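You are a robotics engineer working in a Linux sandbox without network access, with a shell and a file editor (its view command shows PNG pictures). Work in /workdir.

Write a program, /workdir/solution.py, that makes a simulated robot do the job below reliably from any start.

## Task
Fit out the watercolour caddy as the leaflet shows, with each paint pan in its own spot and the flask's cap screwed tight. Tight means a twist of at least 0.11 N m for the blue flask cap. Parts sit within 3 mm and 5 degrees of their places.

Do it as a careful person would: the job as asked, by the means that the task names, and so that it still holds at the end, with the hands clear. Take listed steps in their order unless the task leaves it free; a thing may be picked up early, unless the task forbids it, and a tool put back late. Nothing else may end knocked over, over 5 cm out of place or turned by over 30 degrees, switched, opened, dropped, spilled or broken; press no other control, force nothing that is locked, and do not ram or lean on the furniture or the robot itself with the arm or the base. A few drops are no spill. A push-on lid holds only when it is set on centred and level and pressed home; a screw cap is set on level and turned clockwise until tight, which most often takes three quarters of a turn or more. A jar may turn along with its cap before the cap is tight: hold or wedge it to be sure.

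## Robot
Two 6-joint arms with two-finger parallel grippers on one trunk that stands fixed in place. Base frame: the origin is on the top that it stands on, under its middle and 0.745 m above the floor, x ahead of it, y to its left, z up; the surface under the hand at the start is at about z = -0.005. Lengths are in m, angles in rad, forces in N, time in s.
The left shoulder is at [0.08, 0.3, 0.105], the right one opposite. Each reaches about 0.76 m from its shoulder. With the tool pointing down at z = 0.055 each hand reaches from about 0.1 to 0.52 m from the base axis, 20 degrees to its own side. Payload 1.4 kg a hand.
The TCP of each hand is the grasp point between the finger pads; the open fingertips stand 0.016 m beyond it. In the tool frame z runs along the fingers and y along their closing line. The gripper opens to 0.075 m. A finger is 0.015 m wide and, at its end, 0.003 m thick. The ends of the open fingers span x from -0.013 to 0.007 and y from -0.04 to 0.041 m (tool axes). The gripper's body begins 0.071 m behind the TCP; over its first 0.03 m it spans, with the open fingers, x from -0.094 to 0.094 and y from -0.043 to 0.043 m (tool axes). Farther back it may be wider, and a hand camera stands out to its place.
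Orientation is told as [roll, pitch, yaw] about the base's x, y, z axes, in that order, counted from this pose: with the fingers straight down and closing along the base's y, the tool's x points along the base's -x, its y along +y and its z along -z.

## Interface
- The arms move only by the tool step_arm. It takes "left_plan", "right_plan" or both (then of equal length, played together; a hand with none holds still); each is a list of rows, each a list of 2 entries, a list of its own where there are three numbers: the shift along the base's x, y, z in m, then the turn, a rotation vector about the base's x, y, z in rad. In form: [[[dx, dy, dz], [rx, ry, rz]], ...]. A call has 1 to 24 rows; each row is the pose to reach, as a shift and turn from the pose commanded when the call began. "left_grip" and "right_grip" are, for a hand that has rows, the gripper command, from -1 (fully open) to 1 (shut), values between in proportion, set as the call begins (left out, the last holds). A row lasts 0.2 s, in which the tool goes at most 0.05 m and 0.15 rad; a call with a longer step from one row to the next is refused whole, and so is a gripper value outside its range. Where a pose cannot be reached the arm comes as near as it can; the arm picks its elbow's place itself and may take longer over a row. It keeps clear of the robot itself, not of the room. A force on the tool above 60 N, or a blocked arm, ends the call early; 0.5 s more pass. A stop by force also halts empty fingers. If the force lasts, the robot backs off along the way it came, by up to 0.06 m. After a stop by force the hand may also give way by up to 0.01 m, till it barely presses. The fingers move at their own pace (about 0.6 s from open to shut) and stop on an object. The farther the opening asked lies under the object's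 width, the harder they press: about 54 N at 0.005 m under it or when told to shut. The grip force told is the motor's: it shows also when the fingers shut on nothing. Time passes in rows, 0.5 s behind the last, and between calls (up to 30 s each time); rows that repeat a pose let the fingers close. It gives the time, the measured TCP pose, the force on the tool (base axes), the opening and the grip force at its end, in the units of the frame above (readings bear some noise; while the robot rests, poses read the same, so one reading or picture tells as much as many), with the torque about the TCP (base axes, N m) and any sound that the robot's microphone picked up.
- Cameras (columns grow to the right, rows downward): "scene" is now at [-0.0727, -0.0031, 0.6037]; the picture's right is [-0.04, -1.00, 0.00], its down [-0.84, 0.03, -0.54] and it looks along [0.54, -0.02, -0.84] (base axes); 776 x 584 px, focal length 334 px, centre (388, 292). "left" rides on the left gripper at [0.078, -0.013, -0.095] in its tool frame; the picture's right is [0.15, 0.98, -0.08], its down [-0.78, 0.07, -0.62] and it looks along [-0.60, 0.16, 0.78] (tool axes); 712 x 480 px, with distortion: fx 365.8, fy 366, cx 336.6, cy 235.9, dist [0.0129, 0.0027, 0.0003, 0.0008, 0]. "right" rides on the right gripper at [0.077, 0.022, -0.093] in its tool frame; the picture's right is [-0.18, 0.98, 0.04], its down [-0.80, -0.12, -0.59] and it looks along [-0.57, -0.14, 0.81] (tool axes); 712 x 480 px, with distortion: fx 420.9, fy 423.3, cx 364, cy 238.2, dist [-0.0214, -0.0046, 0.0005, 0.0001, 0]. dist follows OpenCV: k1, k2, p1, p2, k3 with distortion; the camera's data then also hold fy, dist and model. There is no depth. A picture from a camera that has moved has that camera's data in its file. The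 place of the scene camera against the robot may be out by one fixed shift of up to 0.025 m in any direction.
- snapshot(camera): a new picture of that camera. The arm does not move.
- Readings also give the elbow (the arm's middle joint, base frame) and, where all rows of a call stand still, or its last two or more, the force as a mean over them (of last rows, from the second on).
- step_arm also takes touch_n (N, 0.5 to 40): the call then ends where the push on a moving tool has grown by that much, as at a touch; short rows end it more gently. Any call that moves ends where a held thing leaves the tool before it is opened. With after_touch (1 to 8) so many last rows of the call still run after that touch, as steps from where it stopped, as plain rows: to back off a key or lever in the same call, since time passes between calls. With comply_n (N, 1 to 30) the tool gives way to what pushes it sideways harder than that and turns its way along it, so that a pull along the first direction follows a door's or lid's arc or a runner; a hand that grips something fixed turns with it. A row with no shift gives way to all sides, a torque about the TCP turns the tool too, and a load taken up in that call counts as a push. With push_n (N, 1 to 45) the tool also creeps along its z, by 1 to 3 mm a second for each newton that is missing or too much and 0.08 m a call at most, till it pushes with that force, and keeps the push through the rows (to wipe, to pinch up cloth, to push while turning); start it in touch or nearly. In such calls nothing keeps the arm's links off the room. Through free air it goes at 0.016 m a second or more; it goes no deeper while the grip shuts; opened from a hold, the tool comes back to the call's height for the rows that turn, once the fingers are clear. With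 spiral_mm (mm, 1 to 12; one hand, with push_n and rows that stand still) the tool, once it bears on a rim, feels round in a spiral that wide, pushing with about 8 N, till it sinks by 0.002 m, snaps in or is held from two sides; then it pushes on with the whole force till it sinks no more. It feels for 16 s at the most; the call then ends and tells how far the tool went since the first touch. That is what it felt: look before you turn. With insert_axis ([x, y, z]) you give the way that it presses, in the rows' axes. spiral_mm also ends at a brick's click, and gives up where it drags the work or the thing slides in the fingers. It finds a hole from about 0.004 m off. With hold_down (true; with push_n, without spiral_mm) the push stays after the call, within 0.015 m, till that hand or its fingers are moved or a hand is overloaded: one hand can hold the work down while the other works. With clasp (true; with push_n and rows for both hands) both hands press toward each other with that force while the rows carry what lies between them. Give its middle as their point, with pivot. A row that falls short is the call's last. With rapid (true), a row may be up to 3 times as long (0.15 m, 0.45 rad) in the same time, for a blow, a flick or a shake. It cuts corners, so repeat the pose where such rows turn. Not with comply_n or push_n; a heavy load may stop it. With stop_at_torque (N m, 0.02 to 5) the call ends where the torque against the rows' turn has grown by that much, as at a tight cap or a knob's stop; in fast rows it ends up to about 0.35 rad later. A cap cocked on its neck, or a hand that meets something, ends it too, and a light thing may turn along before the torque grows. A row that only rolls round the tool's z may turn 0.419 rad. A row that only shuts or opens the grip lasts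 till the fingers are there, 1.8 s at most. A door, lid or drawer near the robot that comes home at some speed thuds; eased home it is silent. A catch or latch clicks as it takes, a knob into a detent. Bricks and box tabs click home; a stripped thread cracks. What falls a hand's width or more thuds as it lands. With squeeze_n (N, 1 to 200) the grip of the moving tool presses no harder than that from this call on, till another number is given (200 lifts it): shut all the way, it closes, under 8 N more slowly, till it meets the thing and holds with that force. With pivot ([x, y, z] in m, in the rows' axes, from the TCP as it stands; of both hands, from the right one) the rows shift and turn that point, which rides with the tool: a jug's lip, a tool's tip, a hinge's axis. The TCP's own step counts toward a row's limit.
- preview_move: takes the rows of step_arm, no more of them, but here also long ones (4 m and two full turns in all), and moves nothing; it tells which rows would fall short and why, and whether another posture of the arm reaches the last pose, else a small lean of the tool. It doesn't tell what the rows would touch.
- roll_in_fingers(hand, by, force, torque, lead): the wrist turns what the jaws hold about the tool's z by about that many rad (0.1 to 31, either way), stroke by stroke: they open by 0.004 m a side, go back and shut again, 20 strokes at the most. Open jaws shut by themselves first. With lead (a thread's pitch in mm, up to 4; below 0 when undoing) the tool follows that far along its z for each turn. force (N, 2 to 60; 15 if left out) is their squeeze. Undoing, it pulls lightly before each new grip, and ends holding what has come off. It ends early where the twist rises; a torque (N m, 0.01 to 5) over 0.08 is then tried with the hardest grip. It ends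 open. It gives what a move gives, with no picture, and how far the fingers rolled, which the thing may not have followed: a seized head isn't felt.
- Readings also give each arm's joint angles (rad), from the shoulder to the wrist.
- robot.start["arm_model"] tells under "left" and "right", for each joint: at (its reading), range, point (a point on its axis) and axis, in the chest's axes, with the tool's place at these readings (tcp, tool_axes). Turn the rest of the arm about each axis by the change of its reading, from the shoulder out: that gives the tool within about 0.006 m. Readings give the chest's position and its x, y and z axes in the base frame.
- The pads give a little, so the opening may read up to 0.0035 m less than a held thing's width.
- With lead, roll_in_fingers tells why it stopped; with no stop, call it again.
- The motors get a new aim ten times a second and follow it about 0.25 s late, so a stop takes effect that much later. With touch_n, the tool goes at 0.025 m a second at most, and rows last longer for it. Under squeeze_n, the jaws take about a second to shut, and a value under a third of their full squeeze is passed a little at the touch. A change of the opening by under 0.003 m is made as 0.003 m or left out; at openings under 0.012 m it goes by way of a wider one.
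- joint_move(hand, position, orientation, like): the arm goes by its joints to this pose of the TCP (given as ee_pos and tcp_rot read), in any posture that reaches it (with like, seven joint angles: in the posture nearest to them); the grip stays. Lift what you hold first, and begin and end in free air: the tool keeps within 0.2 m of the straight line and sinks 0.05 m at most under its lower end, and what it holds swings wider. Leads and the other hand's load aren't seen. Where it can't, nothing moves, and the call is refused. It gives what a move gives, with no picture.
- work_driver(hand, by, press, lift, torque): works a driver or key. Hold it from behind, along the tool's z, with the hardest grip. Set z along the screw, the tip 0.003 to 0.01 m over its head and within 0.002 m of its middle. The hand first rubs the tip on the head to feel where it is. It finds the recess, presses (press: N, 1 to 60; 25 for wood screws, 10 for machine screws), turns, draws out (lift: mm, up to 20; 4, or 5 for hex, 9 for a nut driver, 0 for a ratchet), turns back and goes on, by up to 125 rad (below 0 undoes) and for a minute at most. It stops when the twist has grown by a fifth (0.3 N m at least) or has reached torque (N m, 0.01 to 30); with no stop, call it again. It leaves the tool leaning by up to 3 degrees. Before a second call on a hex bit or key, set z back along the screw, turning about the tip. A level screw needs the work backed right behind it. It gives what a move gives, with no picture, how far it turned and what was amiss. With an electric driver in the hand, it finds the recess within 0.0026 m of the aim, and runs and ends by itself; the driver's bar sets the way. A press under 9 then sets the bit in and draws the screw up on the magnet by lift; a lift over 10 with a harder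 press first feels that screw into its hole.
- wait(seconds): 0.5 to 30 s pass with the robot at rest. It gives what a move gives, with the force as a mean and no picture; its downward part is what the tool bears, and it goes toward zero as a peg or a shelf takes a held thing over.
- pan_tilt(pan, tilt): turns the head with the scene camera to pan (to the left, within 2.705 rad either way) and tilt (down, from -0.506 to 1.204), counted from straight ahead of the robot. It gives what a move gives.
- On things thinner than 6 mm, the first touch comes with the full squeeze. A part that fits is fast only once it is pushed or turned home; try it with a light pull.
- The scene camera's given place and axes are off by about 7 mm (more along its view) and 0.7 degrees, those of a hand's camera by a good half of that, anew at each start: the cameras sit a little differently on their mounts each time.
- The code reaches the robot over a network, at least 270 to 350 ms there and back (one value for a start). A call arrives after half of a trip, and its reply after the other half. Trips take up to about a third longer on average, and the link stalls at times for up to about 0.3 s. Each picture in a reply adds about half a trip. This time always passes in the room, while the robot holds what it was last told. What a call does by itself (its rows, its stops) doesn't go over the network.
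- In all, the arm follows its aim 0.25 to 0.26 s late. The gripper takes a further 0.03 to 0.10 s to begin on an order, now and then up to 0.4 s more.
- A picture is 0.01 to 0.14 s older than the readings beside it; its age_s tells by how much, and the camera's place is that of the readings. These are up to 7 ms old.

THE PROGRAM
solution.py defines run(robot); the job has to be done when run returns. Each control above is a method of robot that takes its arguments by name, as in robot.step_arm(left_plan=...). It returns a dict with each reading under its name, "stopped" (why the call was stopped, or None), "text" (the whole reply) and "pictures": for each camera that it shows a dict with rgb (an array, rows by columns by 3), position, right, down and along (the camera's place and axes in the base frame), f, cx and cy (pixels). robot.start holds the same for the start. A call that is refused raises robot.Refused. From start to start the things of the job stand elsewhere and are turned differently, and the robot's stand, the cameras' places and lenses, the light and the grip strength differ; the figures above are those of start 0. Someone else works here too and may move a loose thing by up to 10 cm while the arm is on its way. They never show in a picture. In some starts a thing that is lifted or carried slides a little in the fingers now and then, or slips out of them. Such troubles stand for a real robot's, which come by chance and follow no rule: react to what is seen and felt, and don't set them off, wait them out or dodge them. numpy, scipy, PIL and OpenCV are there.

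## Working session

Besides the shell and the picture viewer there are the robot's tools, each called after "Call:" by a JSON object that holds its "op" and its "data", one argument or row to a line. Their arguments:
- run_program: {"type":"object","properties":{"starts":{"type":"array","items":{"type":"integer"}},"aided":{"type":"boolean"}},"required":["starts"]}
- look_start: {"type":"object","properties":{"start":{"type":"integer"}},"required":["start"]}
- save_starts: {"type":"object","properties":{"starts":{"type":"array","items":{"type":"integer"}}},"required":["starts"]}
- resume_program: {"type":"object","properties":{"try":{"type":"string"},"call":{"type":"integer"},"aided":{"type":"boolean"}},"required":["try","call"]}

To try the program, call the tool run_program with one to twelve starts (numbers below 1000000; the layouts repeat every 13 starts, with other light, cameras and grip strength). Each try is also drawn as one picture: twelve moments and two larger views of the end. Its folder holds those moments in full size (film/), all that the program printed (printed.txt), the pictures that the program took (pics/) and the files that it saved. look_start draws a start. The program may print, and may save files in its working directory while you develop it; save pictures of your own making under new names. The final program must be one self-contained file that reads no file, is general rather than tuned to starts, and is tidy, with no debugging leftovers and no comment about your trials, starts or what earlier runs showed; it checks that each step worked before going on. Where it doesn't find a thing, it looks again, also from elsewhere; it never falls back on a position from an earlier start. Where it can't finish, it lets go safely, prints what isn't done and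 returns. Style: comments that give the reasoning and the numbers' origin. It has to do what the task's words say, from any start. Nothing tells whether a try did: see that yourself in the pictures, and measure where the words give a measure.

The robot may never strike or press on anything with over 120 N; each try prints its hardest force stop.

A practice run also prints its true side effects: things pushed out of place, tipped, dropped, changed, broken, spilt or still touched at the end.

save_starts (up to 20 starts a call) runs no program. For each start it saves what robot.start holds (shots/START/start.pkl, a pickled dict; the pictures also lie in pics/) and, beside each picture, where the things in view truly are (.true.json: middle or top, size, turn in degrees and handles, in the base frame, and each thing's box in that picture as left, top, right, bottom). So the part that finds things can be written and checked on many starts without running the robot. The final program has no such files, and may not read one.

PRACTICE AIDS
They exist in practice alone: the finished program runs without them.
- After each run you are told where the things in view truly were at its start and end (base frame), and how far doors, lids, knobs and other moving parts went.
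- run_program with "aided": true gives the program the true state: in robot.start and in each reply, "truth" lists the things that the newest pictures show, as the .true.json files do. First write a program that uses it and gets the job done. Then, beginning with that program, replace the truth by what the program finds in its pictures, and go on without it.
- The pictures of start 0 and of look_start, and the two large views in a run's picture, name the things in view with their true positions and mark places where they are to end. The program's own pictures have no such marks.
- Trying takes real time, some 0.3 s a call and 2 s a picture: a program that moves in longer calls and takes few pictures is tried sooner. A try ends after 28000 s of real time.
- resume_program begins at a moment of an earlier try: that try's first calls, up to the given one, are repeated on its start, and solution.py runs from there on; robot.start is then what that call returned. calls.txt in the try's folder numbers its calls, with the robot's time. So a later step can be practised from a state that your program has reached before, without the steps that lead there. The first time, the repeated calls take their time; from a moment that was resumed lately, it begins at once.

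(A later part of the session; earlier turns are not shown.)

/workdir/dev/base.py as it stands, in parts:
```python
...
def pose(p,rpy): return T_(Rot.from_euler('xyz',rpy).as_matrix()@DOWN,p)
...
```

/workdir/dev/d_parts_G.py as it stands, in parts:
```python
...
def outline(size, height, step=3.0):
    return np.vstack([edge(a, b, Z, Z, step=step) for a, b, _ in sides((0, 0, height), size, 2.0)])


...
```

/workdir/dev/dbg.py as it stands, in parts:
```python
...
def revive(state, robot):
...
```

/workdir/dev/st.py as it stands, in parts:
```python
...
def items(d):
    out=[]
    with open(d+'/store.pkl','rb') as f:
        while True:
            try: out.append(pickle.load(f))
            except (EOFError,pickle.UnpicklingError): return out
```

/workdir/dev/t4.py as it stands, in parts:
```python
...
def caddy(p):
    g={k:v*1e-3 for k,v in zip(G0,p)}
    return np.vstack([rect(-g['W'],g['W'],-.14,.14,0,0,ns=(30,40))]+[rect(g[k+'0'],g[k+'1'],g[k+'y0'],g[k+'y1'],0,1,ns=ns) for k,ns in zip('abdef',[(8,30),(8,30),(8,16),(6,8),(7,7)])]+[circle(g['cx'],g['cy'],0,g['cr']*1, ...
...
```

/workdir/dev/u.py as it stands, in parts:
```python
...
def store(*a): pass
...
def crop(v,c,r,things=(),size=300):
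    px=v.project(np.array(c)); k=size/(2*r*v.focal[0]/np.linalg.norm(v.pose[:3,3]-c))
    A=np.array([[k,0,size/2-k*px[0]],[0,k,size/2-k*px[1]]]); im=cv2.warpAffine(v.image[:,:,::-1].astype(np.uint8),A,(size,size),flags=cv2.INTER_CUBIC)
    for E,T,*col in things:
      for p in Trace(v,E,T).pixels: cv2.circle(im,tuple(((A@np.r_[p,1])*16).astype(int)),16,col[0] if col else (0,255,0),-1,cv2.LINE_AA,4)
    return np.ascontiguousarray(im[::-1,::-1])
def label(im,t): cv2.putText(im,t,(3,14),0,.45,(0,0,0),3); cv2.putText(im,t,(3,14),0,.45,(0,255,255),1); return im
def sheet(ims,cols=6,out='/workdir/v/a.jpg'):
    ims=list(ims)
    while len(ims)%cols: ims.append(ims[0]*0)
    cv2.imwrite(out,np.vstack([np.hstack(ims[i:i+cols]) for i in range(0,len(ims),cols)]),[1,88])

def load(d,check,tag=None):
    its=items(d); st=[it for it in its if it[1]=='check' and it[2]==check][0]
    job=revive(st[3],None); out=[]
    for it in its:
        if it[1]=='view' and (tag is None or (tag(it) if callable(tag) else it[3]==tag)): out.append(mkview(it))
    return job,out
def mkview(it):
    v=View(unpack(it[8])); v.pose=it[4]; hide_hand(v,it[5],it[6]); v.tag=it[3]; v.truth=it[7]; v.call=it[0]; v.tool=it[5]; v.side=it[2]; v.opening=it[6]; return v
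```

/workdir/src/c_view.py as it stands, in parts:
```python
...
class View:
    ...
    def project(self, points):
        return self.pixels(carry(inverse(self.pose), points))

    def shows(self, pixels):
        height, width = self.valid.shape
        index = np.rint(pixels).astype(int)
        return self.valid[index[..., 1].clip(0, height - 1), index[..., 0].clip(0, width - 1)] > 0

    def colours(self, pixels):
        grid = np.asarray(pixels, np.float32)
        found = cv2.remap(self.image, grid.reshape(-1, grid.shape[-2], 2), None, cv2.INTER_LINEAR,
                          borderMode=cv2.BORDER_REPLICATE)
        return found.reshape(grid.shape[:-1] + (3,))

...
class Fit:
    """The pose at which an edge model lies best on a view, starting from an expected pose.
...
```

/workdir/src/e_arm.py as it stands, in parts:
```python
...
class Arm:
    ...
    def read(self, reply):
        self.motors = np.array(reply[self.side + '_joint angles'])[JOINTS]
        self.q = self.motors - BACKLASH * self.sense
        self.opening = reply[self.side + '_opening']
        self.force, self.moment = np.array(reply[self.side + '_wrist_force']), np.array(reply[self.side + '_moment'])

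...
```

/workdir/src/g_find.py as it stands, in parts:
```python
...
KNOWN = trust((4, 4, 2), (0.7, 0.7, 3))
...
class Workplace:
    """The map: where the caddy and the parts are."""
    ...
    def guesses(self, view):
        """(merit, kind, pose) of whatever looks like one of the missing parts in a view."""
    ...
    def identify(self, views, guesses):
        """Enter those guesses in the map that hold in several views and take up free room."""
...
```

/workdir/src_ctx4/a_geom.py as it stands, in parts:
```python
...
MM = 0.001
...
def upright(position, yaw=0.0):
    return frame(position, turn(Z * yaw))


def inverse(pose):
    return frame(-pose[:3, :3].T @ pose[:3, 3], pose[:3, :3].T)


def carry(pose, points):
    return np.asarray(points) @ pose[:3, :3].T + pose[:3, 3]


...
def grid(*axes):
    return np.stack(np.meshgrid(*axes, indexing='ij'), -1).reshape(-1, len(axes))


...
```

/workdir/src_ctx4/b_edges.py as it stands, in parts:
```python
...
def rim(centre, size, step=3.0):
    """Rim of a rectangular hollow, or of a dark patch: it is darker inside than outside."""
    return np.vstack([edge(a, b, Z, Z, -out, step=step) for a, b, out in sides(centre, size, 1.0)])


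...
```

```bash
cd /workdir && cat dev/dbg.py dev/x3.py dev/x5.py dev/u.py dev/last.py dev/sumr.py dev/seg.sh dev/build.py dev/ed.py; ls runs | tail -20; df -h /workdir | tail -1
```

```text
import pickle, time as _time, sys as _sys
np.set_printoptions(precision=3, suppress=True, linewidth=220)
_LOG = None; _CALLS = [0]; _STORE = []
def note(*a):
    global _LOG
    if _LOG is None: _LOG = open('notes.txt', 'w') if 'runs' in __import__('os').getcwd() else _sys.stdout
    print(f'[{_CALLS[0]}]', *[round(x, 3) if isinstance(x, float) else x for x in a], file=_LOG, flush=True)
def store(*a):
    with open('store.pkl', 'ab') as f: pickle.dump((_CALLS[0],) + a, f)
class Counted:
    def __init__(s, r): s.r = r; s.start = r.start; s.Refused = r.Refused; s.last = r.start; s.truth = r.start.get('truth')
    def __getattr__(s, n):
        def f(**kw):
            r = getattr(s.r, n)(**kw); _CALLS[0] += 1; s.last = r if n != 'snapshot' else s.last
            if n == 'snapshot': _PIC[0] = r['pictures'][kw['camera']]
            if n == 'snapshot' and r.get('truth'): s.truth = r['truth']
            for l in r['text'].split('\n'):
                if n != 'snapshot' and not l.startswith(('left_', 'right_', 'time_s', 'chest', 'head pan', 'left joints allow', 'right joints allow')) and l.strip(): note('TEXT', l)
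            return r
        return f
_PIC = [None]
def packed():
    return {k: (cv2.imencode('.jpg', np.asarray(v), [1, 96, cv2.IMWRITE_JPEG_SAMPLING_FACTOR, cv2.IMWRITE_JPEG_SAMPLING_FACTOR_444])[1] if k == 'rgb' else v) for k, v in _PIC[0].items()}
TAG = ['']; JOB = [None]
def checkpoint(job, name):
    keep = job.robot; job.robot = None
    for a in job.arms: a.robot = None; a.sample_view.image = None
    def plain(o):
        if isinstance(o, (Job, Arm, Workplace, Thing, View, Solid)): return {'__c': type(o).__name__, **{k: plain(v) for k, v in o.__dict__.items()}}
        if isinstance(o, Kind): return {'__k': o.name}
        if isinstance(o, Grip): return {"__g": tuple(o)}
        if isinstance(o, list): return [plain(v) for v in o]
        if isinstance(o, dict): return {k: plain(v) for k, v in o.items()}
        return o
    store('check', name, plain(job)); note('CHECKPOINT', name, 'cpu %.0f' % _time.process_time(), 't %.0f' % keep.last['time_s'])
    job.robot = keep
    for a in job.arms: a.robot = keep
def revive(state, robot):
    kinds = {n: Kind(n, state['map']['unit']) for n in Kind.TABLE}
    def back(o):
        if isinstance(o, dict) and '__k' in o: return kinds[o['__k']]
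        if isinstance(o, dict) and '__c' in o:
            r = object.__new__(globals()[o['__c']]); r.__dict__.update({k: back(v) for k, v in o.items() if k != '__c'}); return r
        if isinstance(o, dict) and "__g" in o: return Grip(*(o["__g"] + (0,))[:4])
        if isinstance(o, list): return [back(v) for v in o]
        if isinstance(o, dict): return {k: back(v) for k, v in o.items()}
        return o
    job = back(state); job.robot = robot; JOB[0] = job
    for a in job.arms: a.robot = robot
    if job.busy: job.busy = [a for a in job.arms if a.side == job.busy.side][0]
    for k in ("load", "target"):
        if getattr(job, k, None) and job.map.things: setattr(job, k, min(job.map.things, key=lambda t: np.abs(t.pose - getattr(job, k).pose).sum()))
    return job
def true_offset(job, name):
    T = (job.robot and job.robot.truth) or (); c = [t for t in T if 'caddy' in t['name']]
    key = {'far': 'rack', 'near': 'rack', 'flask': 'water flask'}.get(name.split()[0], name.replace(' pan', ' paint'))
    if not c: return None
    c = c[0]; C = upright((*c['centre'][:2], c['foot_top_z'][0]), np.radians(c['yaw'] + 90))
    o = [(((carry(inverse(C), (*t['centre'][:2], t['foot_top_z'][0] if name != 'brush' else t['centre'][2] - 6 * job.map.unit)) - SEATS[name] * job.map.unit) * 1e3).round(1), t['tilt']) for t in T if key in t['name']]
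    return ('TRUE', *min(o, key=lambda e: np.linalg.norm(e[0]))) if o else None
def resume(robot, run, name, nth=0):
    its = []
    with open(f'/workdir/runs/{run}/store.pkl', 'rb') as f:
        while True:
            try: it = pickle.load(f)
            except EOFError: break
            if it[1] == 'check' and it[2] == name: its.append(it)
    _CALLS[0] = its[nth][0]; cv2.setNumThreads(1)
    return revive(its[nth][3], Counted(robot))
def truths(job, *keys):
    return [(t['name'], t['centre'], t.get('yaw'), t.get('tilt'), t.get('foot_top_z'), t.get('size')) for t in job.robot.truth or () if any(k in t['name'] for k in keys)]
def run(robot):
    cv2.setNumThreads(1)
    job = Job(Counted(robot)); job.calibrate(); checkpoint(job, 'calib')
    job.robot.pan_tilt(pan=2.0, tilt=0.0); job.robot.snapshot(camera='scene')
    job.survey(job.map.spots()); job.map.outline_area(); checkpoint(job, 'survey')
    if job.map.missing(): print('missing', [k.name for k in job.map.missing()])
    go(job, STEPS)
def go(job, steps):
    try:
        for name in steps:
            job.step(name); checkpoint(job, name)
        TAG[0] = 'final'
        print('bad', [t.name for t in job.inspect(job.map.things)])
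    except Trouble as e:
        print('END', e); job.let_go()
    job.park(job.busy)
def run(robot):
    job = resume(robot, '015_start52', 'flask')
    for t in job.map.things: t.failures = []; t.doubtful = False
    job.robot.pan_tilt(pan=2.0, tilt=0.0); job.robot.snapshot(camera='scene')
    go(job, STEPS[-5:])
# offline helpers: loads src + dbg into this namespace
import sys,glob,pickle,os
sys.path.insert(0,'/workdir/dev')
for f in sorted(glob.glob('/workdir/src/*.py'))+['/workdir/dev/dbg.py']: exec(compile(open(f).read(),f,'exec'))
from st import items
def store(*a): pass
def unpack(p): return dict(p,rgb=cv2.imdecode(p['rgb'],1))
def views(d):
    out=[]
    for it in items(d):
        if it[1]=='calib': cal=it[2:]
        if it[1]=='view':
            v=View(unpack(it[8])); v.pose=it[4]; hide_hand(v,it[5],it[6]); v.tag=it[3]; v.truth=it[7]; v.call=it[0]; v.tool=it[5]; v.side=it[2]; v.opening=it[6]; out.append(v)
    return cal,out
def crop(v,c,r,things=(),size=300):
    px=v.project(np.array(c)); k=size/(2*r*v.focal[0]/np.linalg.norm(v.pose[:3,3]-c))
    A=np.array([[k,0,size/2-k*px[0]],[0,k,size/2-k*px[1]]]); im=cv2.warpAffine(v.image[:,:,::-1].astype(np.uint8),A,(size,size),flags=cv2.INTER_CUBIC)
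    for E,T,*col in things:
      for p in Trace(v,E,T).pixels: cv2.circle(im,tuple(((A@np.r_[p,1])*16).astype(int)),16,col[0] if col else (0,255,0),-1,cv2.LINE_AA,4)
    return np.ascontiguousarray(im[::-1,::-1])
def label(im,t): cv2.putText(im,t,(3,14),0,.45,(0,0,0),3); cv2.putText(im,t,(3,14),0,.45,(0,255,255),1); return im
def sheet(ims,cols=6,out='/workdir/v/a.jpg'):
    ims=list(ims)
    while len(ims)%cols: ims.append(ims[0]*0)
    cv2.imwrite(out,np.vstack([np.hstack(ims[i:i+cols]) for i in range(0,len(ims),cols)]),[1,88])

def load(d,check,tag=None):
    its=items(d); st=[it for it in its if it[1]=='check' and it[2]==check][0]
    job=revive(st[3],None); out=[]
    for it in its:
        if it[1]=='view' and (tag is None or (tag(it) if callable(tag) else it[3]==tag)): out.append(mkview(it))
    return job,out
def mkview(it):
    v=View(unpack(it[8])); v.pose=it[4]; hide_hand(v,it[5],it[6]); v.tag=it[3]; v.truth=it[7]; v.call=it[0]; v.tool=it[5]; v.side=it[2]; v.opening=it[6]; return v
import cv2,glob,numpy as np,sys
from u import *
d='/workdir/runs/'+sys.argv[1]; calls=[int(a) for a in sys.argv[2:]]
ims=[label(cv2.resize(cv2.imdecode(it[8]['rgb'],1)[:,:,::-1],None,fx=.75,fy=.75,interpolation=cv2.INTER_AREA),f'{it[0]} {it[3]}') for it in items(d) if it[1]=='view' and (it[0] in calls if len(calls)!=2 else calls[0]<=it[0]<=calls[1])]
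sheet(ims,3 if len(ims)>4 else 2)
import sys,glob,re
for d in sorted(glob.glob(f'/workdir/runs/{sys.argv[1]}_*'),key=lambda d:int(d.split('start')[1])):
    L=open(d+'/notes.txt').read().split('\n')
    pr=[l for l in L if 'PRESSED' in l]; names=[re.search(r'PRESSED (.*?) \(',l)[1] for l in pr]
    print('==',d.split('/')[-1],'routes',sum('ROUTE' in l for l in L),'presses',len(pr),'repeated',sorted({n for n in names if names.count(n)>1}),'turns',sum('TURN' in l for l in L),[l for l in L if 'CHECKPOINT' in l][-1:])
    for l in L:
        if re.search('TROUBLE|STOP|TEXT',l): print('   ',l[:170])
    print('   ',[l for l in L if 'VOTES' in l][-1:])
#!/bin/bash
awk -F'[][]' -v a=$2 -v b=$3 '$2>=a && $2<=b' /workdir/runs/$1/notes.txt | sed 's/  */ /g' | cut -c1-${4:-170}
import sys,glob,re
parts=[open(f).read().strip('\n') for f in sorted(glob.glob('/workdir/src/*.py'))]
text='\n\n\n'.join(parts)+'\n'
if sys.argv[1:]==['final']:
    text=''.join(l for l in text.splitlines(True) if not l.rstrip().endswith('#dbg'))
else:
    text+='\n\n'+open('/workdir/dev/dbg.py').read()+''.join('\n\n'+open(f).read() for f in sys.argv[1:])
compile(text,'solution.py','exec'); open('/workdir/solution.py','w').write(text); print(len(text.splitlines()),'lines')
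def sub(f,a,b,n=1):
    f='/workdir/src/'+f; s=open(f).read(); assert a in s,(f,a); open(f,'w').write(s.replace(a,b) if n==0 else s.replace(a,b,n))
def between(f,a,b,new):
    f='/workdir/src/'+f; s=open(f).read(); i=s.index(a); j=s.index(b,i) if b else len(s); open(f,'w').write(s[:i]+new+s[j:])
012_start54
012_start55
013_start55
014_start52
014_start55
014_start58
014_start60
015_start52
016_start52
017_start52
018_start52
019_start52
020_start52
021_start52
022_start65
022_start66
022_start67
022_start68
022_start69
022_start70
/dev/vda        252G  3.0G   79G   4% /
```

```bash
cd /workdir && sed -i "s/name.replace(' pan', ' paint'))/name.replace(' pan', ' paint pan'))/" dev/dbg.py && python3 dev/sumr.py 022 | cut -c1-200 | head -70; grep -h PRESSED runs/022_*/notes.txt | grep ' pan' | sed 's/  */ /g' | cut -c1-120 | head -90
```

```text
== 022_start65 routes 21 presses 16 repeated ['grey pan'] turns 0 ['[758] CHECKPOINT trouble cpu 207 t 1713']
    [241] TROUBLE from close by, that is not the pink pan
    [292] TROUBLE from close by, that is not the purple pan
    [313] TROUBLE from close by, that is not the purple pan
    [561] TROUBLE the grey pan did not go in
    [606] TROUBLE the grey pan does not sit in its place
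    [683] TROUBLE the grey pan is not to be seen
    [758] TROUBLE the grey pan is not to be seen
    ['[606] VOTES [-3.]']
== 022_start66 routes 27 presses 24 repeated ['brown pan', 'brush', 'green pan'] turns 37 ['[792] CHECKPOINT brush cpu 72 t 1673']
    [225] TEXT stopped in row 6 (left hand): the held thing left the tool; the commanded pose is now the measured one
    [225] STOP left stopped in row 6 (left hand): the held thing left the tool; the commanded pose is now the measured one
    [225] TROUBLE the left arm was stopped: stopped in row 6 (left hand): the held thing left the tool; the commanded pose is now the measured one
    [699] TEXT stopped in row 6 (left hand): the held thing left the tool; the commanded pose is now the measured one
    [699] STOP left stopped in row 6 (left hand): the held thing left the tool; the commanded pose is now the measured one
    [699] TROUBLE the left arm was stopped: stopped in row 6 (left hand): the held thing left the tool; the commanded pose is now the measured one
    ['[813] VOTES [3. 6. 7. 8. 7. 8. 6. 5. 8. 6. 9. 7. 2. 7. 2. 4. 2. 5. 5. 7.]']
== 022_start67 routes 29 presses 30 repeated ['beige pan', 'black pan', 'brush', 'cup', 'green pan', 'grey pan', 'purple pan'] turns 27 ['[875] CHECKPOINT brush cpu 110 t 1953']
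    [162] TROUBLE from close by, that is not the yellow pan
    [293] TROUBLE the blue pan is not where it was
    [410] TROUBLE the green pan did not go in
    [460] TEXT heard: thud
    ['[898] VOTES [ 2. -4.  7.  7.  8.  7.  7.  7.  6.  5.  7.  7.  8.  6.  7.  7. -1.  8.  7.  5.]']
== 022_start68 routes 12 presses 12 repeated ['blue pan', 'orange pan', 'pink pan'] turns 0 ['[336] CHECKPOINT purple pan cpu 54 t 722']
    []
== 022_start69 routes 11 presses 11 repeated ['blue pan', 'purple pan', 'red pan'] turns 0 ['[298] CHECKPOINT purple pan cpu 51 t 634']
    []
== 022_start70 routes 8 presses 3 repeated [] turns 0 ['[371] CHECKPOINT trouble cpu 128 t 863']
    [188] TROUBLE from close by, that is not the orange pan
    [203] TROUBLE from close by, that is not the orange pan
    [289] TROUBLE from close by, that is not the orange pan
    [371] TROUBLE from close by, that is not the orange pan
    []
[175] PRESSED yellow pan (1, 1) [ 0.6 1.9 0.7 -1.2 -0.1 2.4] [-0.3 0.2 1.4]
[195] PRESSED orange pan (1, 1) [ 0.6 0.4 -1.7 -5.8 8.3 -0.7] [0.4 0.4 2.7]
[217] PRESSED red pan (1, 1) [ 0.9 1.4 -0.1 -3.8 -1.4 1.5] [-0.7 -0.9 0.8]
[267] PRESSED pink pan (1, 1) [ 0.9 0. 1.6 -7.5 2.3 -2.9] [-0.1 -0.8 2.5]
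[408] PRESSED purple pan (1, 1) [ 1.2 0.8 -1.4 -5.9 4.9 1.1] [ 0.2 0. -0.4]
[428] PRESSED blue pan (1, 1) [-1.1 -1.4 -0.1 -0. -6.4 -0.1] [-0.9 1.1 3.2]
[447] PRESSED teal pan (1, 1) [ 0.6 0.9 -0.7 -4.7 0.2 0.1] [-0.3 -0.6 1.3]
[485] PRESSED green pan (1, 1) [ 0.7 0.5 -0.9 -5.5 2.6 -5.2] [ 0.1 -1.2 0.6]
[508] PRESSED beige pan (1, 1) [ 0.5 0.1 0.3 -6.2 0.4 -3.8] [-0.8 -0.1 3.6]
[530] PRESSED brown pan (1, 1) [-1.2 1. -1.9 9.8 -5.7 -1.1] [ 1.2 -0.8 0.1]
[552] PRESSED grey pan (-1, -1) [-1.7 1.1 5.7 17.3 -5.7 -0.2] [-0.1 0.6 0.3]
[556] PRESSED grey pan (1, -1) [ 3.8 2.5 6.5 24. -14.9 -0.9] [1. 1.6 3.8]
[560] PRESSED grey pan (-1, -1) [-1.7 0.4 5.9 14.5 -3.5 0.3] [-1. -0.6 4.5]
[594] PRESSED grey pan (1, 1) [-4. -2.6 2.4 -3.4 15.8 -3.9] [-0.4 0.7 2.8]
[190] PRESSED yellow pan (1, 1) [ 0.7 -0.4 1.5 -3.7 -0.7 -4.8] [-0.7 0.4 0.4]
[210] PRESSED orange pan (1, 1) [ 0.9 0.1 -0.4 -5.5 -0.4 -4.7] [ 1.3 -0.4 3. ]
[257] PRESSED red pan (1, 1) [-0.1 -0.1 -2.1 -7.1 4.8 -7. ] [-0.1 0.7 1.4]
[294] PRESSED pink pan (1, 1) [-0.5 -1.4 0.7 2. -1.2 -0.4] [-0.1 -0.4 4. ]
[313] PRESSED purple pan (1, 1) [-0.2 -1.3 0.9 0.3 1.2 -2.1] [-0.5 -0.3 2.2]
[333] PRESSED blue pan (1, 1) [ 0.1 1.5 -1.3 13.9 -5.2 -2.1] [ 0.4 -0.9 3.8]
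[351] PRESSED teal pan (1, 1) [ 1. -0.1 0.3 -9.3 -2. -2.4] [0.9 0.1 2. ]
[385] PRESSED green pan (1, 1) [-3. -2.5 2.9 -7.4 12. -2.6] [0. 0.6 5.8]
[393] PRESSED green pan (-1, -1) [ 0.7 0.9 0.6 -7.2 9.1 0. ] [0.3 0.6 2.3]
[428] PRESSED beige pan (1, 1) [-0.1 -0.6 0.5 3.7 -3.5 -1.9] [-0.2 -1.1 4.8]
[447] PRESSED brown pan (1, 1) [-0.8 -0.4 3.1 7.8 1.7 1.4] [-1.3 0.4 2.3]
[451] PRESSED brown pan (-1, -1) [ 0.8 1. 3.2 -5.9 8.3 0.7] [1.9 0.2 2.9]
[459] PRESSED brown pan (-1, 1) [-1.3 -0.4 3.6 11.4 16. 5.5] [-1.3 0.4 2.1]
[481] PRESSED grey pan (1, 1) [-0.7 -2. 0.8 8.9 1.2 3.2] [-0.6 0.7 2.3]
[505] PRESSED black pan (-1, -1) [-0.8 0.4 0. 7. -1.4 -1.3] [-0.7 -0.3 -0.9]
[198] PRESSED yellow pan (1, 1) [-0.9 2.4 -0.1 1.5 6.5 -2.2] [-0.4 0.5 3.3]
[218] PRESSED orange pan (1, 1) [ 0.9 0.9 -0.8 -2.7 -1.7 -2.4] [ 0.5 -0.3 1.3]
[240] PRESSED red pan (1, 1) [-0.1 1.5 -0.7 -4. 0. -4.1] [-0.6 0.9 1.6]
[260] PRESSED pink pan (1, 1) [ 1.3 0.7 0.4 -5.3 2.1 -1.1] [ 0.3 -0.5 2.4]
[280] PRESSED purple pan (1, 1) [-3.7 -2.1 3.7 5.3 19.9 -3.3] [ 0.7 -1.1 2.8]
[285] PRESSED purple pan (-1, -1) [ 1.5 0. 1.4 -6. 5. 4.4] [-0.4 0.4 4.6]
[344] PRESSED blue pan (1, 1) [ 0.2 -0.8 0.9 6.6 -1.1 -4.2] [-0.7 0.9 1.3]
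[379] PRESSED teal pan (1, 1) [-1.1 1. -0.7 18.3 1.1 0.4] [ 0.8 -0.5 1.6]
[398] PRESSED green pan (1, 1) [ 1.9 -1.3 5.4 0.2 -1.4 2.8] [-0.7 0.5 6.7]
[403] PRESSED green pan (-1, -1) [ 0.9 0.5 6.3 -2.4 11.4 6.5] [0.1 0.1 6.5]
[409] PRESSED green pan (-1, 1) [-3.8 -0.2 6.5 11.1 27.4 1.7] [-0.1 -0.5 6.1]
[498] PRESSED green pan (1, 1) [ 0.6 0.6 -1. -5.7 4.7 -5.4] [ 1.6 -0.4 1. ]
[531] PRESSED beige pan (1, 1) [ 0.4 -0.8 4. -11.2 -4.9 -5. ] [1.2 0. 4.7]
[537] PRESSED beige pan (-1, -1) [ -0.1 -0.3 1.9 10. -10.2 -1.9] [0.4 1.2 2.1]
[557] PRESSED brown pan (1, 1) [-0.2 0.8 -1.1 4.9 -6. -3.4] [-0.1 -1.2 3. ]
[574] PRESSED grey pan (1, 1) [-3.3 -1.3 2.9 1.8 14. -6.2] [-0.4 0.4 1.1]
[579] PRESSED grey pan (-1, -1) [ 1.1 1.1 0.4 -4.7 8.2 -0.3] [-0.8 -0.4 3.2]
[616] PRESSED black pan (1, 1) [-4.4 -2. 2.9 -1.2 13.4 -0.8] [0.6 0. 6.1]
[621] PRESSED black pan (-1, -1) [2. 3.6 3.6 4.3 6.6 0.8] [0.5 0. 4.7]
[628] PRESSED black pan (-1, 1) [-0.7 0.2 -0.4 2.5 11.5 -4.6] [ 0.6 -0.4 1.3]
[201] PRESSED yellow pan (1, 1) [-1. 0.2 0.4 5. 2.7 1.7] [ 0.3 -1.7 3.9]
[220] PRESSED orange pan (1, 1) [-0.8 0.5 2.9 8.5 1.6 1.6] [-1.3 -1.2 3.7]
[226] PRESSED orange pan (-1, -1) [ 0.6 0.9 2.5 -3.9 8.5 5.5] [-0.7 -0.3 5.6]
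[256] PRESSED red pan (1, 1) [-1.2 1.1 -0.9 8. 0.7 -1.3] [-1.2 -0.8 1. ]
[294] PRESSED pink pan (1, 1) [-0.5 -0.6 4.2 2.4 6.9 2.2] [-0.8 -0.7 6.4]
[303] PRESSED pink pan (-1, -1) [-1.4 0.7 4.7 -5.7 28.1 3.8] [-1.3 0.1 7.1]
[310] PRESSED pink pan (-1, 1) [ 0.2 0.2 2.9 4.4 13. 0.4] [ 0.4 -1.3 5.8]
[330] PRESSED purple pan (1, 1) [-1.6 1.6 -1.3 12.2 1.6 -5.1] [ 1.2 -0.8 1.9]
[352] PRESSED blue pan (1, 1) [-4.2 -2.1 4. -4.5 12.3 3.9] [ 0.3 -0.1 3.4]
[357] PRESSED blue pan (-1, -1) [ 0.9 0.6 0.9 -10.1 5.1 1.1] [-0.2 0. 4.2]
[179] PRESSED yellow pan (1, 1) [ 0.5 0.1 -0.5 -8. 3.1 2.8] [0.3 0.6 2.1]
[200] PRESSED orange pan (1, 1) [ 1. 0.2 0.7 -11.7 1.1 1.4] [-0.8 -0.3 4.1]
[222] PRESSED red pan (1, 1) [ 0.5 -0.6 4.9 3.3 -2.4 2.7] [-0.3 0.2 6. ]
[227] PRESSED red pan (-1, -1) [0.6 1.9 1.9 6. 4.1 5.9] [ 0.8 -0.5 3.7]
[248] PRESSED pink pan (1, 1) [-1.4 -0.7 -1.6 8.2 -1.3 -0.4] [-1. 0.4 1.1]
[287] PRESSED purple pan (1, 1) [-5.3 -0.6 3.2 0.9 15.8 -2.5] [ 0. -0.6 5.7]
[292] PRESSED purple pan (-1, -1) [ 1.2 1.6 0.3 -7.3 9.1 -2.5] [-0.6 -0.8 4. ]
[329] PRESSED blue pan (1, 1) [-4.8 -2. 4.3 -1.4 16.8 -0.5] [ 0.7 -0.2 4.1]
[334] PRESSED blue pan (-1, -1) [ 0.8 1.6 0.8 -2.8 4.1 2.5] [-1.5 0.2 3.1]
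[180] PRESSED yellow pan (1, 1) [ 1.2 0.4 1.2 -4.4 -3.2 1.5] [ 0.2 -0.4 3.8]
```

```bash
cd /workdir && dev/seg.sh 022_start69 278 296 | head -50; cd dev && python3 last.py 022_start69 284 296
```

```text
[278] play left 4 True [ 4. -1.2 -2.1 4.5 1.9 2.2] [-1.1 -0.1 1. 1.7 -1.4 -1.8] [-0.5 0.4 0.4] w 43.6
[279] play left 6 False [ 2. -1.1 0.8 5.5 -1.5 1.3] [-1.3 1.1 0.1 4.4 3.1 -0.7] [-0.3 1.5 0.2] w 43.6
[281] grip left w 29.2 [-0.1 0.4 0.1] [-0.03 0. -0.04]
[281] stray purple pan [ 0.3 0. 0.1 -0. 1.6 0. ] gap 0.006 cost 0.404 dw -0.5
[282] play left 21 True [-4.6 4.7 -7.2 3.3 7.2 -2. ] [ 2.2 1.7 0.7 6.7 -2.9 2.6] [-0.2 0.5 -0.1] w 29.2
[283] held purple pan 0.929 0.554 [-3.3 -0. 0.1 -4.6 5.1 4.5]
[283] caddy 0.869 518 [ -1.3 -0.9 0.6 -10. 3.1 -7.1]
[284] play left 10 True [ 3.2 4.8 -3.5 1.5 4.5 6.4] [ 0.1 -0.4 -0.5 6. 2.5 2.9] [ 0.3 -0.3 -0.2] w 29.2
[285] held purple pan 0.989 0.566 [-0.2 0.2 0.2 -4.1 -2.1 0.9]
[285] caddy 0.854 529 [-0.7 1.9 -0. -3.3 2.9 7.4]
[286] play left 4 True [-1.4 2.2 -2.6 -0.8 -3.3 0.3] [ 0.8 -0.5 -0. -3.5 0.2 1.9] [-0.6 0.3 -0.1] w 29.2
[287] play left 18 False [ -1.4 -6.4 -18. 10.6 8. -3.8] [ 3.9 -0.1 6.2 0.5 -15.8 -2.4] [ 0. -0.6 5.7] w 29.2
[287] PRESSED purple pan (1, 1) [-5.3 -0.6 3.2 0.9 15.8 -2.5] [ 0. -0.6 5.7]
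[288] play left 5 True [-2. 5. 0.3 -1. 2. -0. ] [ 0.4 0.9 -1.4 3.7 2.7 2. ] [-0.9 -0.1 -0.4] w 29.2
[289] play left 9 True [-0.5 1.3 0.4 -0.7 -0.9 -0.9] [ 0. 0. -0.5 -0.1 1.5 -0.3] [ 0. -0.5 -0.6] w 29.2
[290] held purple pan 0.91 0.554 [ 1.8 -0.2 -2.4 1.1 -17.7 0. ]
[290] caddy 0.782 483 [ 1. -0.6 0.9 -11.3 9. -3.5]
[291] play left 4 True [ 0.2 -2.9 6.1 -3.3 4.1 2.2] [-0.5 1. -0.3 3. -3.1 1.8] [ 0. 0.5 -0.7] w 29.2
[292] play left 18 False [ 8.6 -6.3 -4.9 7.7 11.1 6.3] [-0.3 -0.8 3.4 8. -8.5 -2.5] [-0.6 -0.8 4. ] w 29.2
[292] PRESSED purple pan (-1, -1) [ 1.2 1.6 0.3 -7.3 9.1 -2.5] [-0.6 -0.8 4. ]
[294] grip left w 38.0 [ 0.3 0.9 -0.1] [-0.01 0.02 0.01]
[295] play left 8 True [ 0. 9. -9.5 0.9 2. -0. ] [ 2.1 -0.8 -0.3 2. -0.6 -0. ] [ 0.5 0.8 -0.1] w 38.0
```

View /workdir/v/a.jpg

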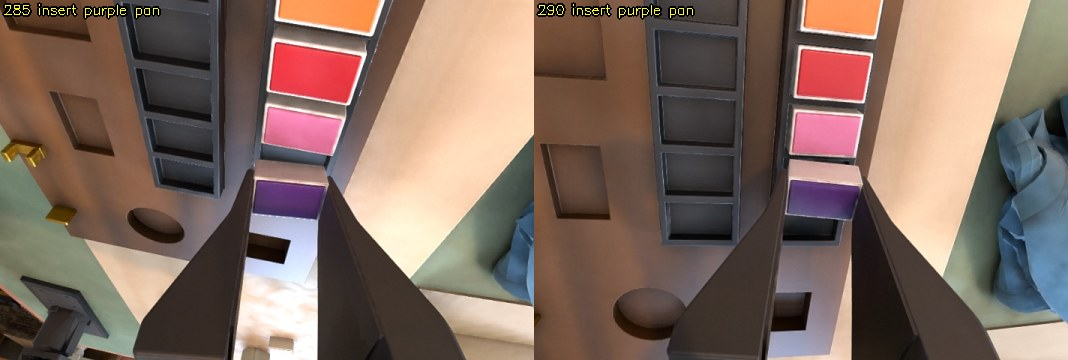

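```bash
cd /workdir && cat dev/st.py; ls runs | awk -F_ '{print $1}' | uniq -c | tr '\n' ' '; cd dev && python3 - <<'E' | head -40
from u import *
its=items('/workdir/runs/022_start70')
v=[it for it in its if it[1]=='view']
print(len(v)); 
for t in v[3][7][:16]: print(t)
E
```

```text
import pickle,glob,sys,numpy as np
np.set_printoptions(precision=2,suppress=True,linewidth=220)
def items(d):
    out=[]
    with open(d+'/store.pkl','rb') as f:
        while True:
            try: out.append(pickle.load(f))
            except (EOFError,pickle.UnpicklingError): return out
      1 002       1 003       2 004       6 005       4 006       4 007       3 008      10 009       3 010       1 011       4 012       1 013       4 014       1 015       1 016       1 017       1 018       1 019       1 020       1 021       6 022 127
{'name': 'walnut watercolour caddy', 'centre': [0.24, 0.164, 0.025], 'size': [0.284, 0.213, 0.035], 'yaw': -85.0, 'tilt': 0, 'foot_top_z': [0.008, 0.042]}
{'name': 'black pan rack', 'centre': [0.39, 0.174, 0.016], 'size': [0.162, 0.041, 0.016], 'yaw': 95.0, 'tilt': 0, 'foot_top_z': [0.008, 0.024]}
{'name': 'black pan rack', 'centre': [0.42, -0.199, 0.016], 'size': [0.162, 0.041, 0.016], 'yaw': 98.0, 'tilt': 0, 'foot_top_z': [0.008, 0.024]}
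{'name': 'yellow paint pan', 'centre': [0.237, -0.133, 0.016], 'size': [0.021, 0.032, 0.016], 'yaw': 136.0, 'tilt': 0, 'foot_top_z': [0.008, 0.024]}
{'name': 'purple paint pan', 'centre': [0.296, -0.145, 0.016], 'size': [0.021, 0.032, 0.016], 'yaw': 21.0, 'tilt': 0, 'foot_top_z': [0.008, 0.024]}
{'name': 'blue paint pan', 'centre': [0.348, -0.151, 0.016], 'size': [0.021, 0.032, 0.016], 'yaw': -1.0, 'tilt': 0, 'foot_top_z': [0.008, 0.024]}
{'name': 'teal paint pan', 'centre': [0.232, -0.203, 0.016], 'size': [0.021, 0.032, 0.016], 'yaw': 95.0, 'tilt': 0, 'foot_top_z': [0.008, 0.024]}
{'name': 'beige paint pan', 'centre': [0.371, -0.099, 0.016], 'size': [0.021, 0.032, 0.016], 'yaw': 128.0, 'tilt': 0, 'foot_top_z': [0.008, 0.024]}
{'name': 'brown paint pan', 'centre': [0.299, -0.205, 0.016], 'size': [0.021, 0.032, 0.016], 'yaw': -29.0, 'tilt': 0, 'foot_top_z': [0.008, 0.024]}
{'name': 'square water flask', 'centre': [0.349, -0.258, 0.04], 'size': [0.035, 0.035, 0.065], 'yaw': 0.0, 'tilt': 0, 'foot_top_z': [0.008, 0.073]}
{'name': 'small rinsing cup', 'centre': [0.431, -0.337, 0.027], 'size': [0.045, 0.045, 0.039], 'yaw': 77.0, 'tilt': 0, 'foot_top_z': [0.008, 0.046]}
{'name': 'twin mixing dish', 'centre': [0.269, -0.331, 0.017], 'size': [0.077, 0.041, 0.018], 'yaw': -50.0, 'tilt': 0, 'foot_top_z': [0.008, 0.026]}
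{'name': 'pink block eraser', 'centre': [0.363, -0.317, 0.017], 'size': [0.041, 0.026, 0.018], 'yaw': -28.0, 'tilt': 0, 'foot_top_z': [0.008, 0.026]}
{'name': 'red wash brush', 'centre': [0.373, 0.39, 0.021], 'size': [0.012, 0.012, 0.183], 'yaw': 4.0, 'tilt': 90, 'foot_top_z': [0.014, 0.028]}
{'name': 'blue flask cap', 'centre': [0.281, -0.26, 0.016], 'size': [0.026, 0.026, 0.017], 'yaw': 23.0, 'tilt': 0, 'foot_top_z': [0.008, 0.025]}
{'name': 'watercolour leaflet', 'centre': [0.575, -0.195, 0.129], 'size': [0.42, 0.193, 0.265], 'yaw': -84.0, 'tilt': 0, 'foot_top_z': [-0.004, 0.261]}
```

```bash
cd /workdir/dev && cat > t30.py <<'E'
from u import *
import u; u.note=lambda *a:None
rows=[]
for d in sorted(glob.glob('/workdir/runs/0*_start*')):
    if not os.path.exists(d+'/store.pkl'): continue
    its=items(d); st=[it for it in its if it[1]=='check' and it[2]=='survey']
    if not st: continue
    try: job=revive(st[0][3],None)
    except Exception as e: print(d,e); continue
    T={}
    for it in its:
        if it[1]=='view' and it[0]<=st[0][0]:
            for t in it[7] or (): T[t['name']]=t
    for t in getattr(job,'truth0',None) or (): T[t['name']]=t
    c=[t for n,t in T.items() if 'caddy' in n]
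    if not c: print(d,'no truth'); continue
    c=c[0]; C=upright((*c['centre'][:2],0),np.radians(c['yaw']+90)); W=job.map.caddy@inverse(C)
    pans=[t for t in job.map.things if t.kind.name=='pan']; n=0
    for p in pans:
        near=[(np.linalg.norm(carry(W,(*t['centre'][:2],0))[:2]-p.pose[:2,3]),k.split()[0]) for k,t in T.items() if 'paint pan' in k]
        p.true=min(near)[1] if min(near)[0]<.012 else p.name.split()[0]
        if p.true!=p.name.split()[0]: print('misnamed',p.name,p.true)
    for it in its:
        if it[1]!='view': continue
        if it[0]<=st[0][0]: ps=pans
        elif it[3].startswith('take') and 'pan' in it[3]: ps=[p for p in pans if np.linalg.norm(p.pose[:2,3]-it[5][:2,3])<.02]
        else: continue
        v=mkview(it)
        for p in ps:
            if v.shows(v.project(carry(p.pose,p.kind.outline[:,:3]))).mean()<.4: continue
            f=Fit(v,p.kind.edges,p.pose,KNOWN,reaches=(8,5,3,2))
            if f.quality>.6 and f.seen>.7:
                px=v.project(carry(f.pose,grid(np.linspace(-11,11,7),np.linspace(-6,6,5),[15.5])*p.kind.unit)); px=px[v.shows(px)]
                sh=v.project(carry(f.pose,rim(14.7*Z,(30.9,19.9),1.5)[:,:3]*p.kind.unit))
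                rows.append(dict(run=d.split('/')[-1],call=it[0],close=it[0]>st[0][0],side=v.side,true=p.true,paint=v.colours(px),shell=v.colours(sh),shown=v.shows(sh),ray=v.pose[:3,3]-f.pose[:3,3],crop=crop(v,carry(f.pose,Z*.015),.025,size=96))); n+=1
    print(d,n,flush=True)
pickle.dump(rows,open('/workdir/dev/col.pkl','wb'))
E
time python3 t30.py | head -60
```

```text
/workdir/runs/009_start39 0
/workdir/runs/009_start40 0
/workdir/runs/009_start41 0
/workdir/runs/009_start42 0
/workdir/runs/009_start43 0
/workdir/runs/009_start44 0
/workdir/runs/009_start45 0
/workdir/runs/009_start47 0
/workdir/runs/009_start48 0
/workdir/runs/009_start49 0
/workdir/runs/010_start52 38
/workdir/runs/010_start54 36
/workdir/runs/010_start55 48
/workdir/runs/015_start52 78
/workdir/runs/022_start65 83
/workdir/runs/022_start66 102
/workdir/runs/022_start67 58
/workdir/runs/022_start68 69
/workdir/runs/022_start69 69
/workdir/runs/022_start70 88
real	0m7.874s
user	0m7.375s
sys	0m0.394s
```

```bash
cd /workdir/dev && python3 - <<'E' | head
from u import *
its=items('/workdir/runs/009_start39')
print([(it[0],it[1],it[2] if it[1]=='check' else it[3] if it[1]=='view' else '') for it in its][:40])
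st=[it for it in its if it[1]=='check'][-1]; print([t.get('name') for t in st[3]['map']['things']])
E
```

```text
[(1, 'play', ''), (2, 'play', ''), (5, 'play', ''), (7, 'play', ''), (9, 'play', ''), (11, 'play', ''), (13, 'play', ''), (15, 'play', ''), (17, 'play', ''), (19, 'play', ''), (21, 'play', ''), (23, 'play', ''), (26, 'play', ''), (27, 'play', ''), (29, 'play', ''), (31, 'play', ''), (33, 'play', ''), (35, 'play', ''), (37, 'play', ''), (39, 'play', ''), (41, 'play', ''), (43, 'play', ''), (43, 'check', 'calib'), (44, 'play', ''), (45, 'view', 'survey'), (46, 'play', ''), (47, 'view', 'survey'), (48, 'play', ''), (49, 'view', 'survey'), (50, 'play', ''), (51, 'view', 'survey'), (52, 'play', ''), (53, 'view', 'survey'), (54, 'play', ''), (55, 'view', 'survey'), (56, 'play', ''), (57, 'view', 'survey'), (58, 'play', ''), (59, 'view', 'survey'), (60, 'play', '')]
[]
```

```bash
cd /workdir/dev && python3 - <<'E'
s=open('t30.py').read()
s=s.replace("    T={}\n","""    if not job.map.things:
        job.map=Workplace(job.map.caddy,job.map.unit/MM); vs=[mkview(it) for it in its if it[1]=='view']
        for _ in range(2): job.map.identify(vs,[g for v in vs for g in job.map.guesses(v)])
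    T={}
""")
open('t30.py','w').write(s)
E
time python3 t30.py | head -60
```

```text
/workdir/runs/009_start39 41
/workdir/runs/009_start40 46
/workdir/runs/009_start41 56
/workdir/runs/009_start42 53
/workdir/runs/009_start43 55
/workdir/runs/009_start44 56
/workdir/runs/009_start45 38
misnamed grey pan brown
/workdir/runs/009_start47 55
misnamed blue pan black
/workdir/runs/009_start48 56
/workdir/runs/009_start49 45
/workdir/runs/010_start52 38
/workdir/runs/010_start54 36
/workdir/runs/010_start55 48
/workdir/runs/015_start52 78
/workdir/runs/022_start65 83
/workdir/runs/022_start66 102
/workdir/runs/022_start67 58
/workdir/runs/022_start68 69
/workdir/runs/022_start69 69
/workdir/runs/022_start70 88
real	6m13.628s
user	6m12.970s
sys	0m0.281s
```

```bash
cd /workdir/dev && python3 - <<'E' | head -30
from u import *
R=pickle.load(open('col.pkl','rb'))
ims=[]
for r in R:
    if (r['run'],r['true']) in (('009_start47','brown'),('009_start47','grey'),('009_start48','black'),('009_start48','blue')) or (r['run'] in ('022_start70',) and r['true'] in('orange',)) or (r['run']=='022_start65' and r['true'] in('pink','purple')) or (r['run']=='022_start67' and r['close']):
        ims.append(label(r['crop'].copy(),r['run'][-2:]+r['true'][:4]+'c'*r['close']))
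print(len(ims)); sheet(ims,14)
E
```

```text
39
```

View /workdir/v/a.jpg

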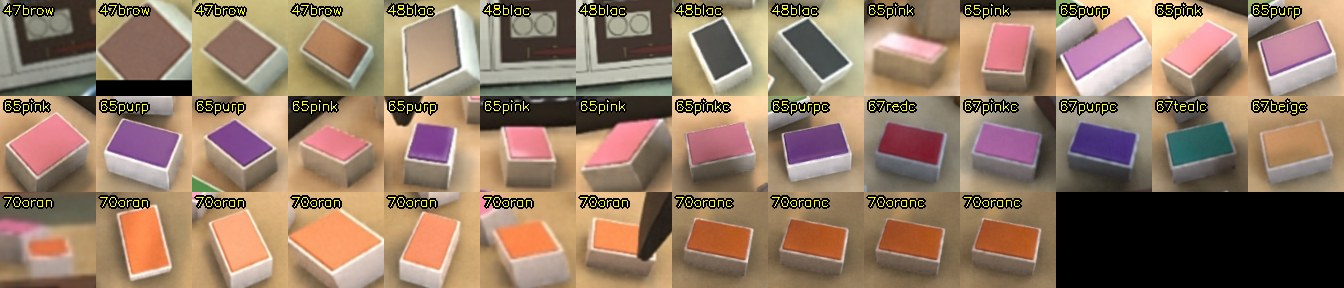

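```bash
cd /workdir/dev && cat > t31.py <<'E'
from u import *
import u
d='/workdir/runs/'+sys.argv[1]
its=items(d); st=[it for it in its if it[1]=='check' and it[2]=='survey']; job=revive(st[0][3],None)
job.map=Workplace(job.map.caddy,job.map.unit/MM); vs=[mkview(it) for it in its if it[1]=='view']
for _ in range(2): job.map.identify(vs,[g for v in vs for g in job.map.guesses(v)])
T={t['name']+str(t['centre']) if 'rack' in t['name'] else t['name']:t for v in vs for t in v.truth or ()}
c=[t for n,t in T.items() if 'caddy' in n][0]; C=upright((*c['centre'][:2],0),np.radians(c['yaw']+90))
for n,t in T.items():
    if 'pan' in n or 'leaf' in n: print(n,(carry(inverse(C),t['centre'])*1e3).round(),t['size'])
sheet([label(np.ascontiguousarray(cv2.resize(v.image[:,:,::-1].astype(np.uint8),None,fx=.4,fy=.4)),str(v.call)) for v in vs],5)
E
python3 t31.py 009_start48 | cut -c1-150 | head -50
```

```text
[0] guess rack 0.977 [0.98 0.98 0.97 0.93 0.91 0.84] free TAKEN [ 130.8 -354.8   -0.7] -180
[0] guess cap 0.948 [0.96 0.95 0.93 0.93 0.92 0.84] free TAKEN [  20.5 -408.4    0.3] 2
[0] guess rack 0.927 [0.94 0.92 0.91 0.91 0.9  0.9 ] free TAKEN [146.6 -17.9   0.3] 7
[0] guess pan 0.889 [0.93 0.91 0.83 0.83 0.8  0.74] free TAKEN [  92.8 -264.    -3.1] 10
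[0] guess pan 0.886 [0.92 0.88 0.85 0.8  0.66] free TAKEN [ 26.6 192.3   1.2] 58
[0] guess cup 0.876 [0.88 0.88 0.87 0.86 0.83 0.47] free TAKEN [ 141.1 -473.6   -1.5] 15
[0] guess pan 0.874 [0.93 0.88 0.81] free TAKEN [ -34.9 -291.7    0.4] 140
[0] guess pan 0.864 [0.89 0.86 0.85 0.78] free TAKEN [ -22.9 -335.5   -4.5] 28
[0] guess pan 0.864 [0.88 0.87 0.85 0.85 0.79 0.75] free TAKEN [  27.3 -296.1    1.1] 20
[0] guess pan 0.861 [0.92 0.84 0.83 0.79 0.79 0.77] free TAKEN [  82.4 -327.6    0.4] 173
[0] guess flask 0.857 [0.87 0.85 0.85 0.77 0.68 0.64] free TAKEN [  63.1 -418.    -1.9] 86
[0] guess pan 0.855 [0.89 0.87 0.8  0.76 0.72 0.71] free TAKEN [  18.8 -343.6   -1.9] 80
[0] guess brush 0.854 [0.9  0.83 0.83 0.82 0.8  0.73] free TAKEN [140.1 227.3   6.1] -175
[0] guess dish 0.847 [0.89 0.86 0.79 0.73 0.34] free TAKEN [ -33.2 -496.3    0.8] 108
[0] guess pan 0.838 [0.97 0.82 0.72 0.69] free TAKEN [ -2.9 247.7   0.1] 122
[0] guess eraser 0.837 [0.85 0.85 0.81 0.76 0.75 0.74] free TAKEN [  47.8 -485.2    0.5] 72
[0] guess pan 0.825 [0.92 0.87 0.69 0.69 0.67 0.65] free TAKEN [ 62.1 253.    0.3] 71
[0] guess pan 0.82 [0.85 0.81 0.8  0.76 0.75 0.72] free TAKEN [ 92.9 203.5  -2.9] 108
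[0] guess pan 0.777 [0.84 0.77 0.73] free TAKEN [-36.  205.3  -0.3] 116
[0] guess pan 0.555 [0.6  0.55 0.51 0.5  0.36 0.3 ] free  [176.   -1.4   1.1] 94
[0] guess pan 0.554 [0.86] free  [-49.4 253.3  -0.8] 76
[0] guess flask 0.523 [0.57 0.51 0.49 0.4  0.35 0.3 ] free  [115.6  10.7  -3.1] 8
[0] guess pan 0.509 [0.53 0.51 0.49 0.41 0.35 0.31] free  [177.7 -12.9   0.5] 85
[0] guess pan 0.643 [0.69 0.69 0.55 0.54 0.51 0.5 ] free TAKEN [ 200.  -526.3   -0.3] 92
[0] guess pan 0.555 [0.6  0.55 0.51 0.5  0.36 0.3 ] free  [176.   -1.4   1.1] 94
[0] guess pan 0.554 [0.86] free  [-49.4 253.3  -0.8] 76
[0] guess pan 0.509 [0.53 0.51 0.49 0.41 0.35 0.31] free  [177.7 -12.9   0.5] 85
black pan rack[0.414, 0.175, 0.014] [147. -18.  14.] [0.151, 0.038, 0.015]
black pan rack[0.441, -0.157, 0.014] [ 133. -351.   14.] [0.151, 0.038, 0.015]
yellow paint pan [ 61. 252.  14.] [0.02, 0.03, 0.015]
orange paint pan [ -35. -290.   14.] [0.02, 0.03, 0.015]
red paint pan [ 28. 192.  14.] [0.02, 0.03, 0.015]
pink paint pan [  23. -339.   14.] [0.02, 0.03, 0.015]
purple paint pan [  93. -262.   14.] [0.02, 0.03, 0.015]
blue paint pan [-49. 251.  14.] [0.02, 0.03, 0.015]
teal paint pan [-35. 204.  14.] [0.02, 0.03, 0.015]
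green paint pan [ -3. 245.  14.] [0.02, 0.03, 0.015]
beige paint pan [  28. -296.   14.] [0.02, 0.03, 0.015]
brown paint pan [ 92. 202.  14.] [0.02, 0.03, 0.015]
grey paint pan [  83. -327.   14.] [0.02, 0.03, 0.015]
black paint pan [ -19. -332.   14.] [0.02, 0.03, 0.015]
```

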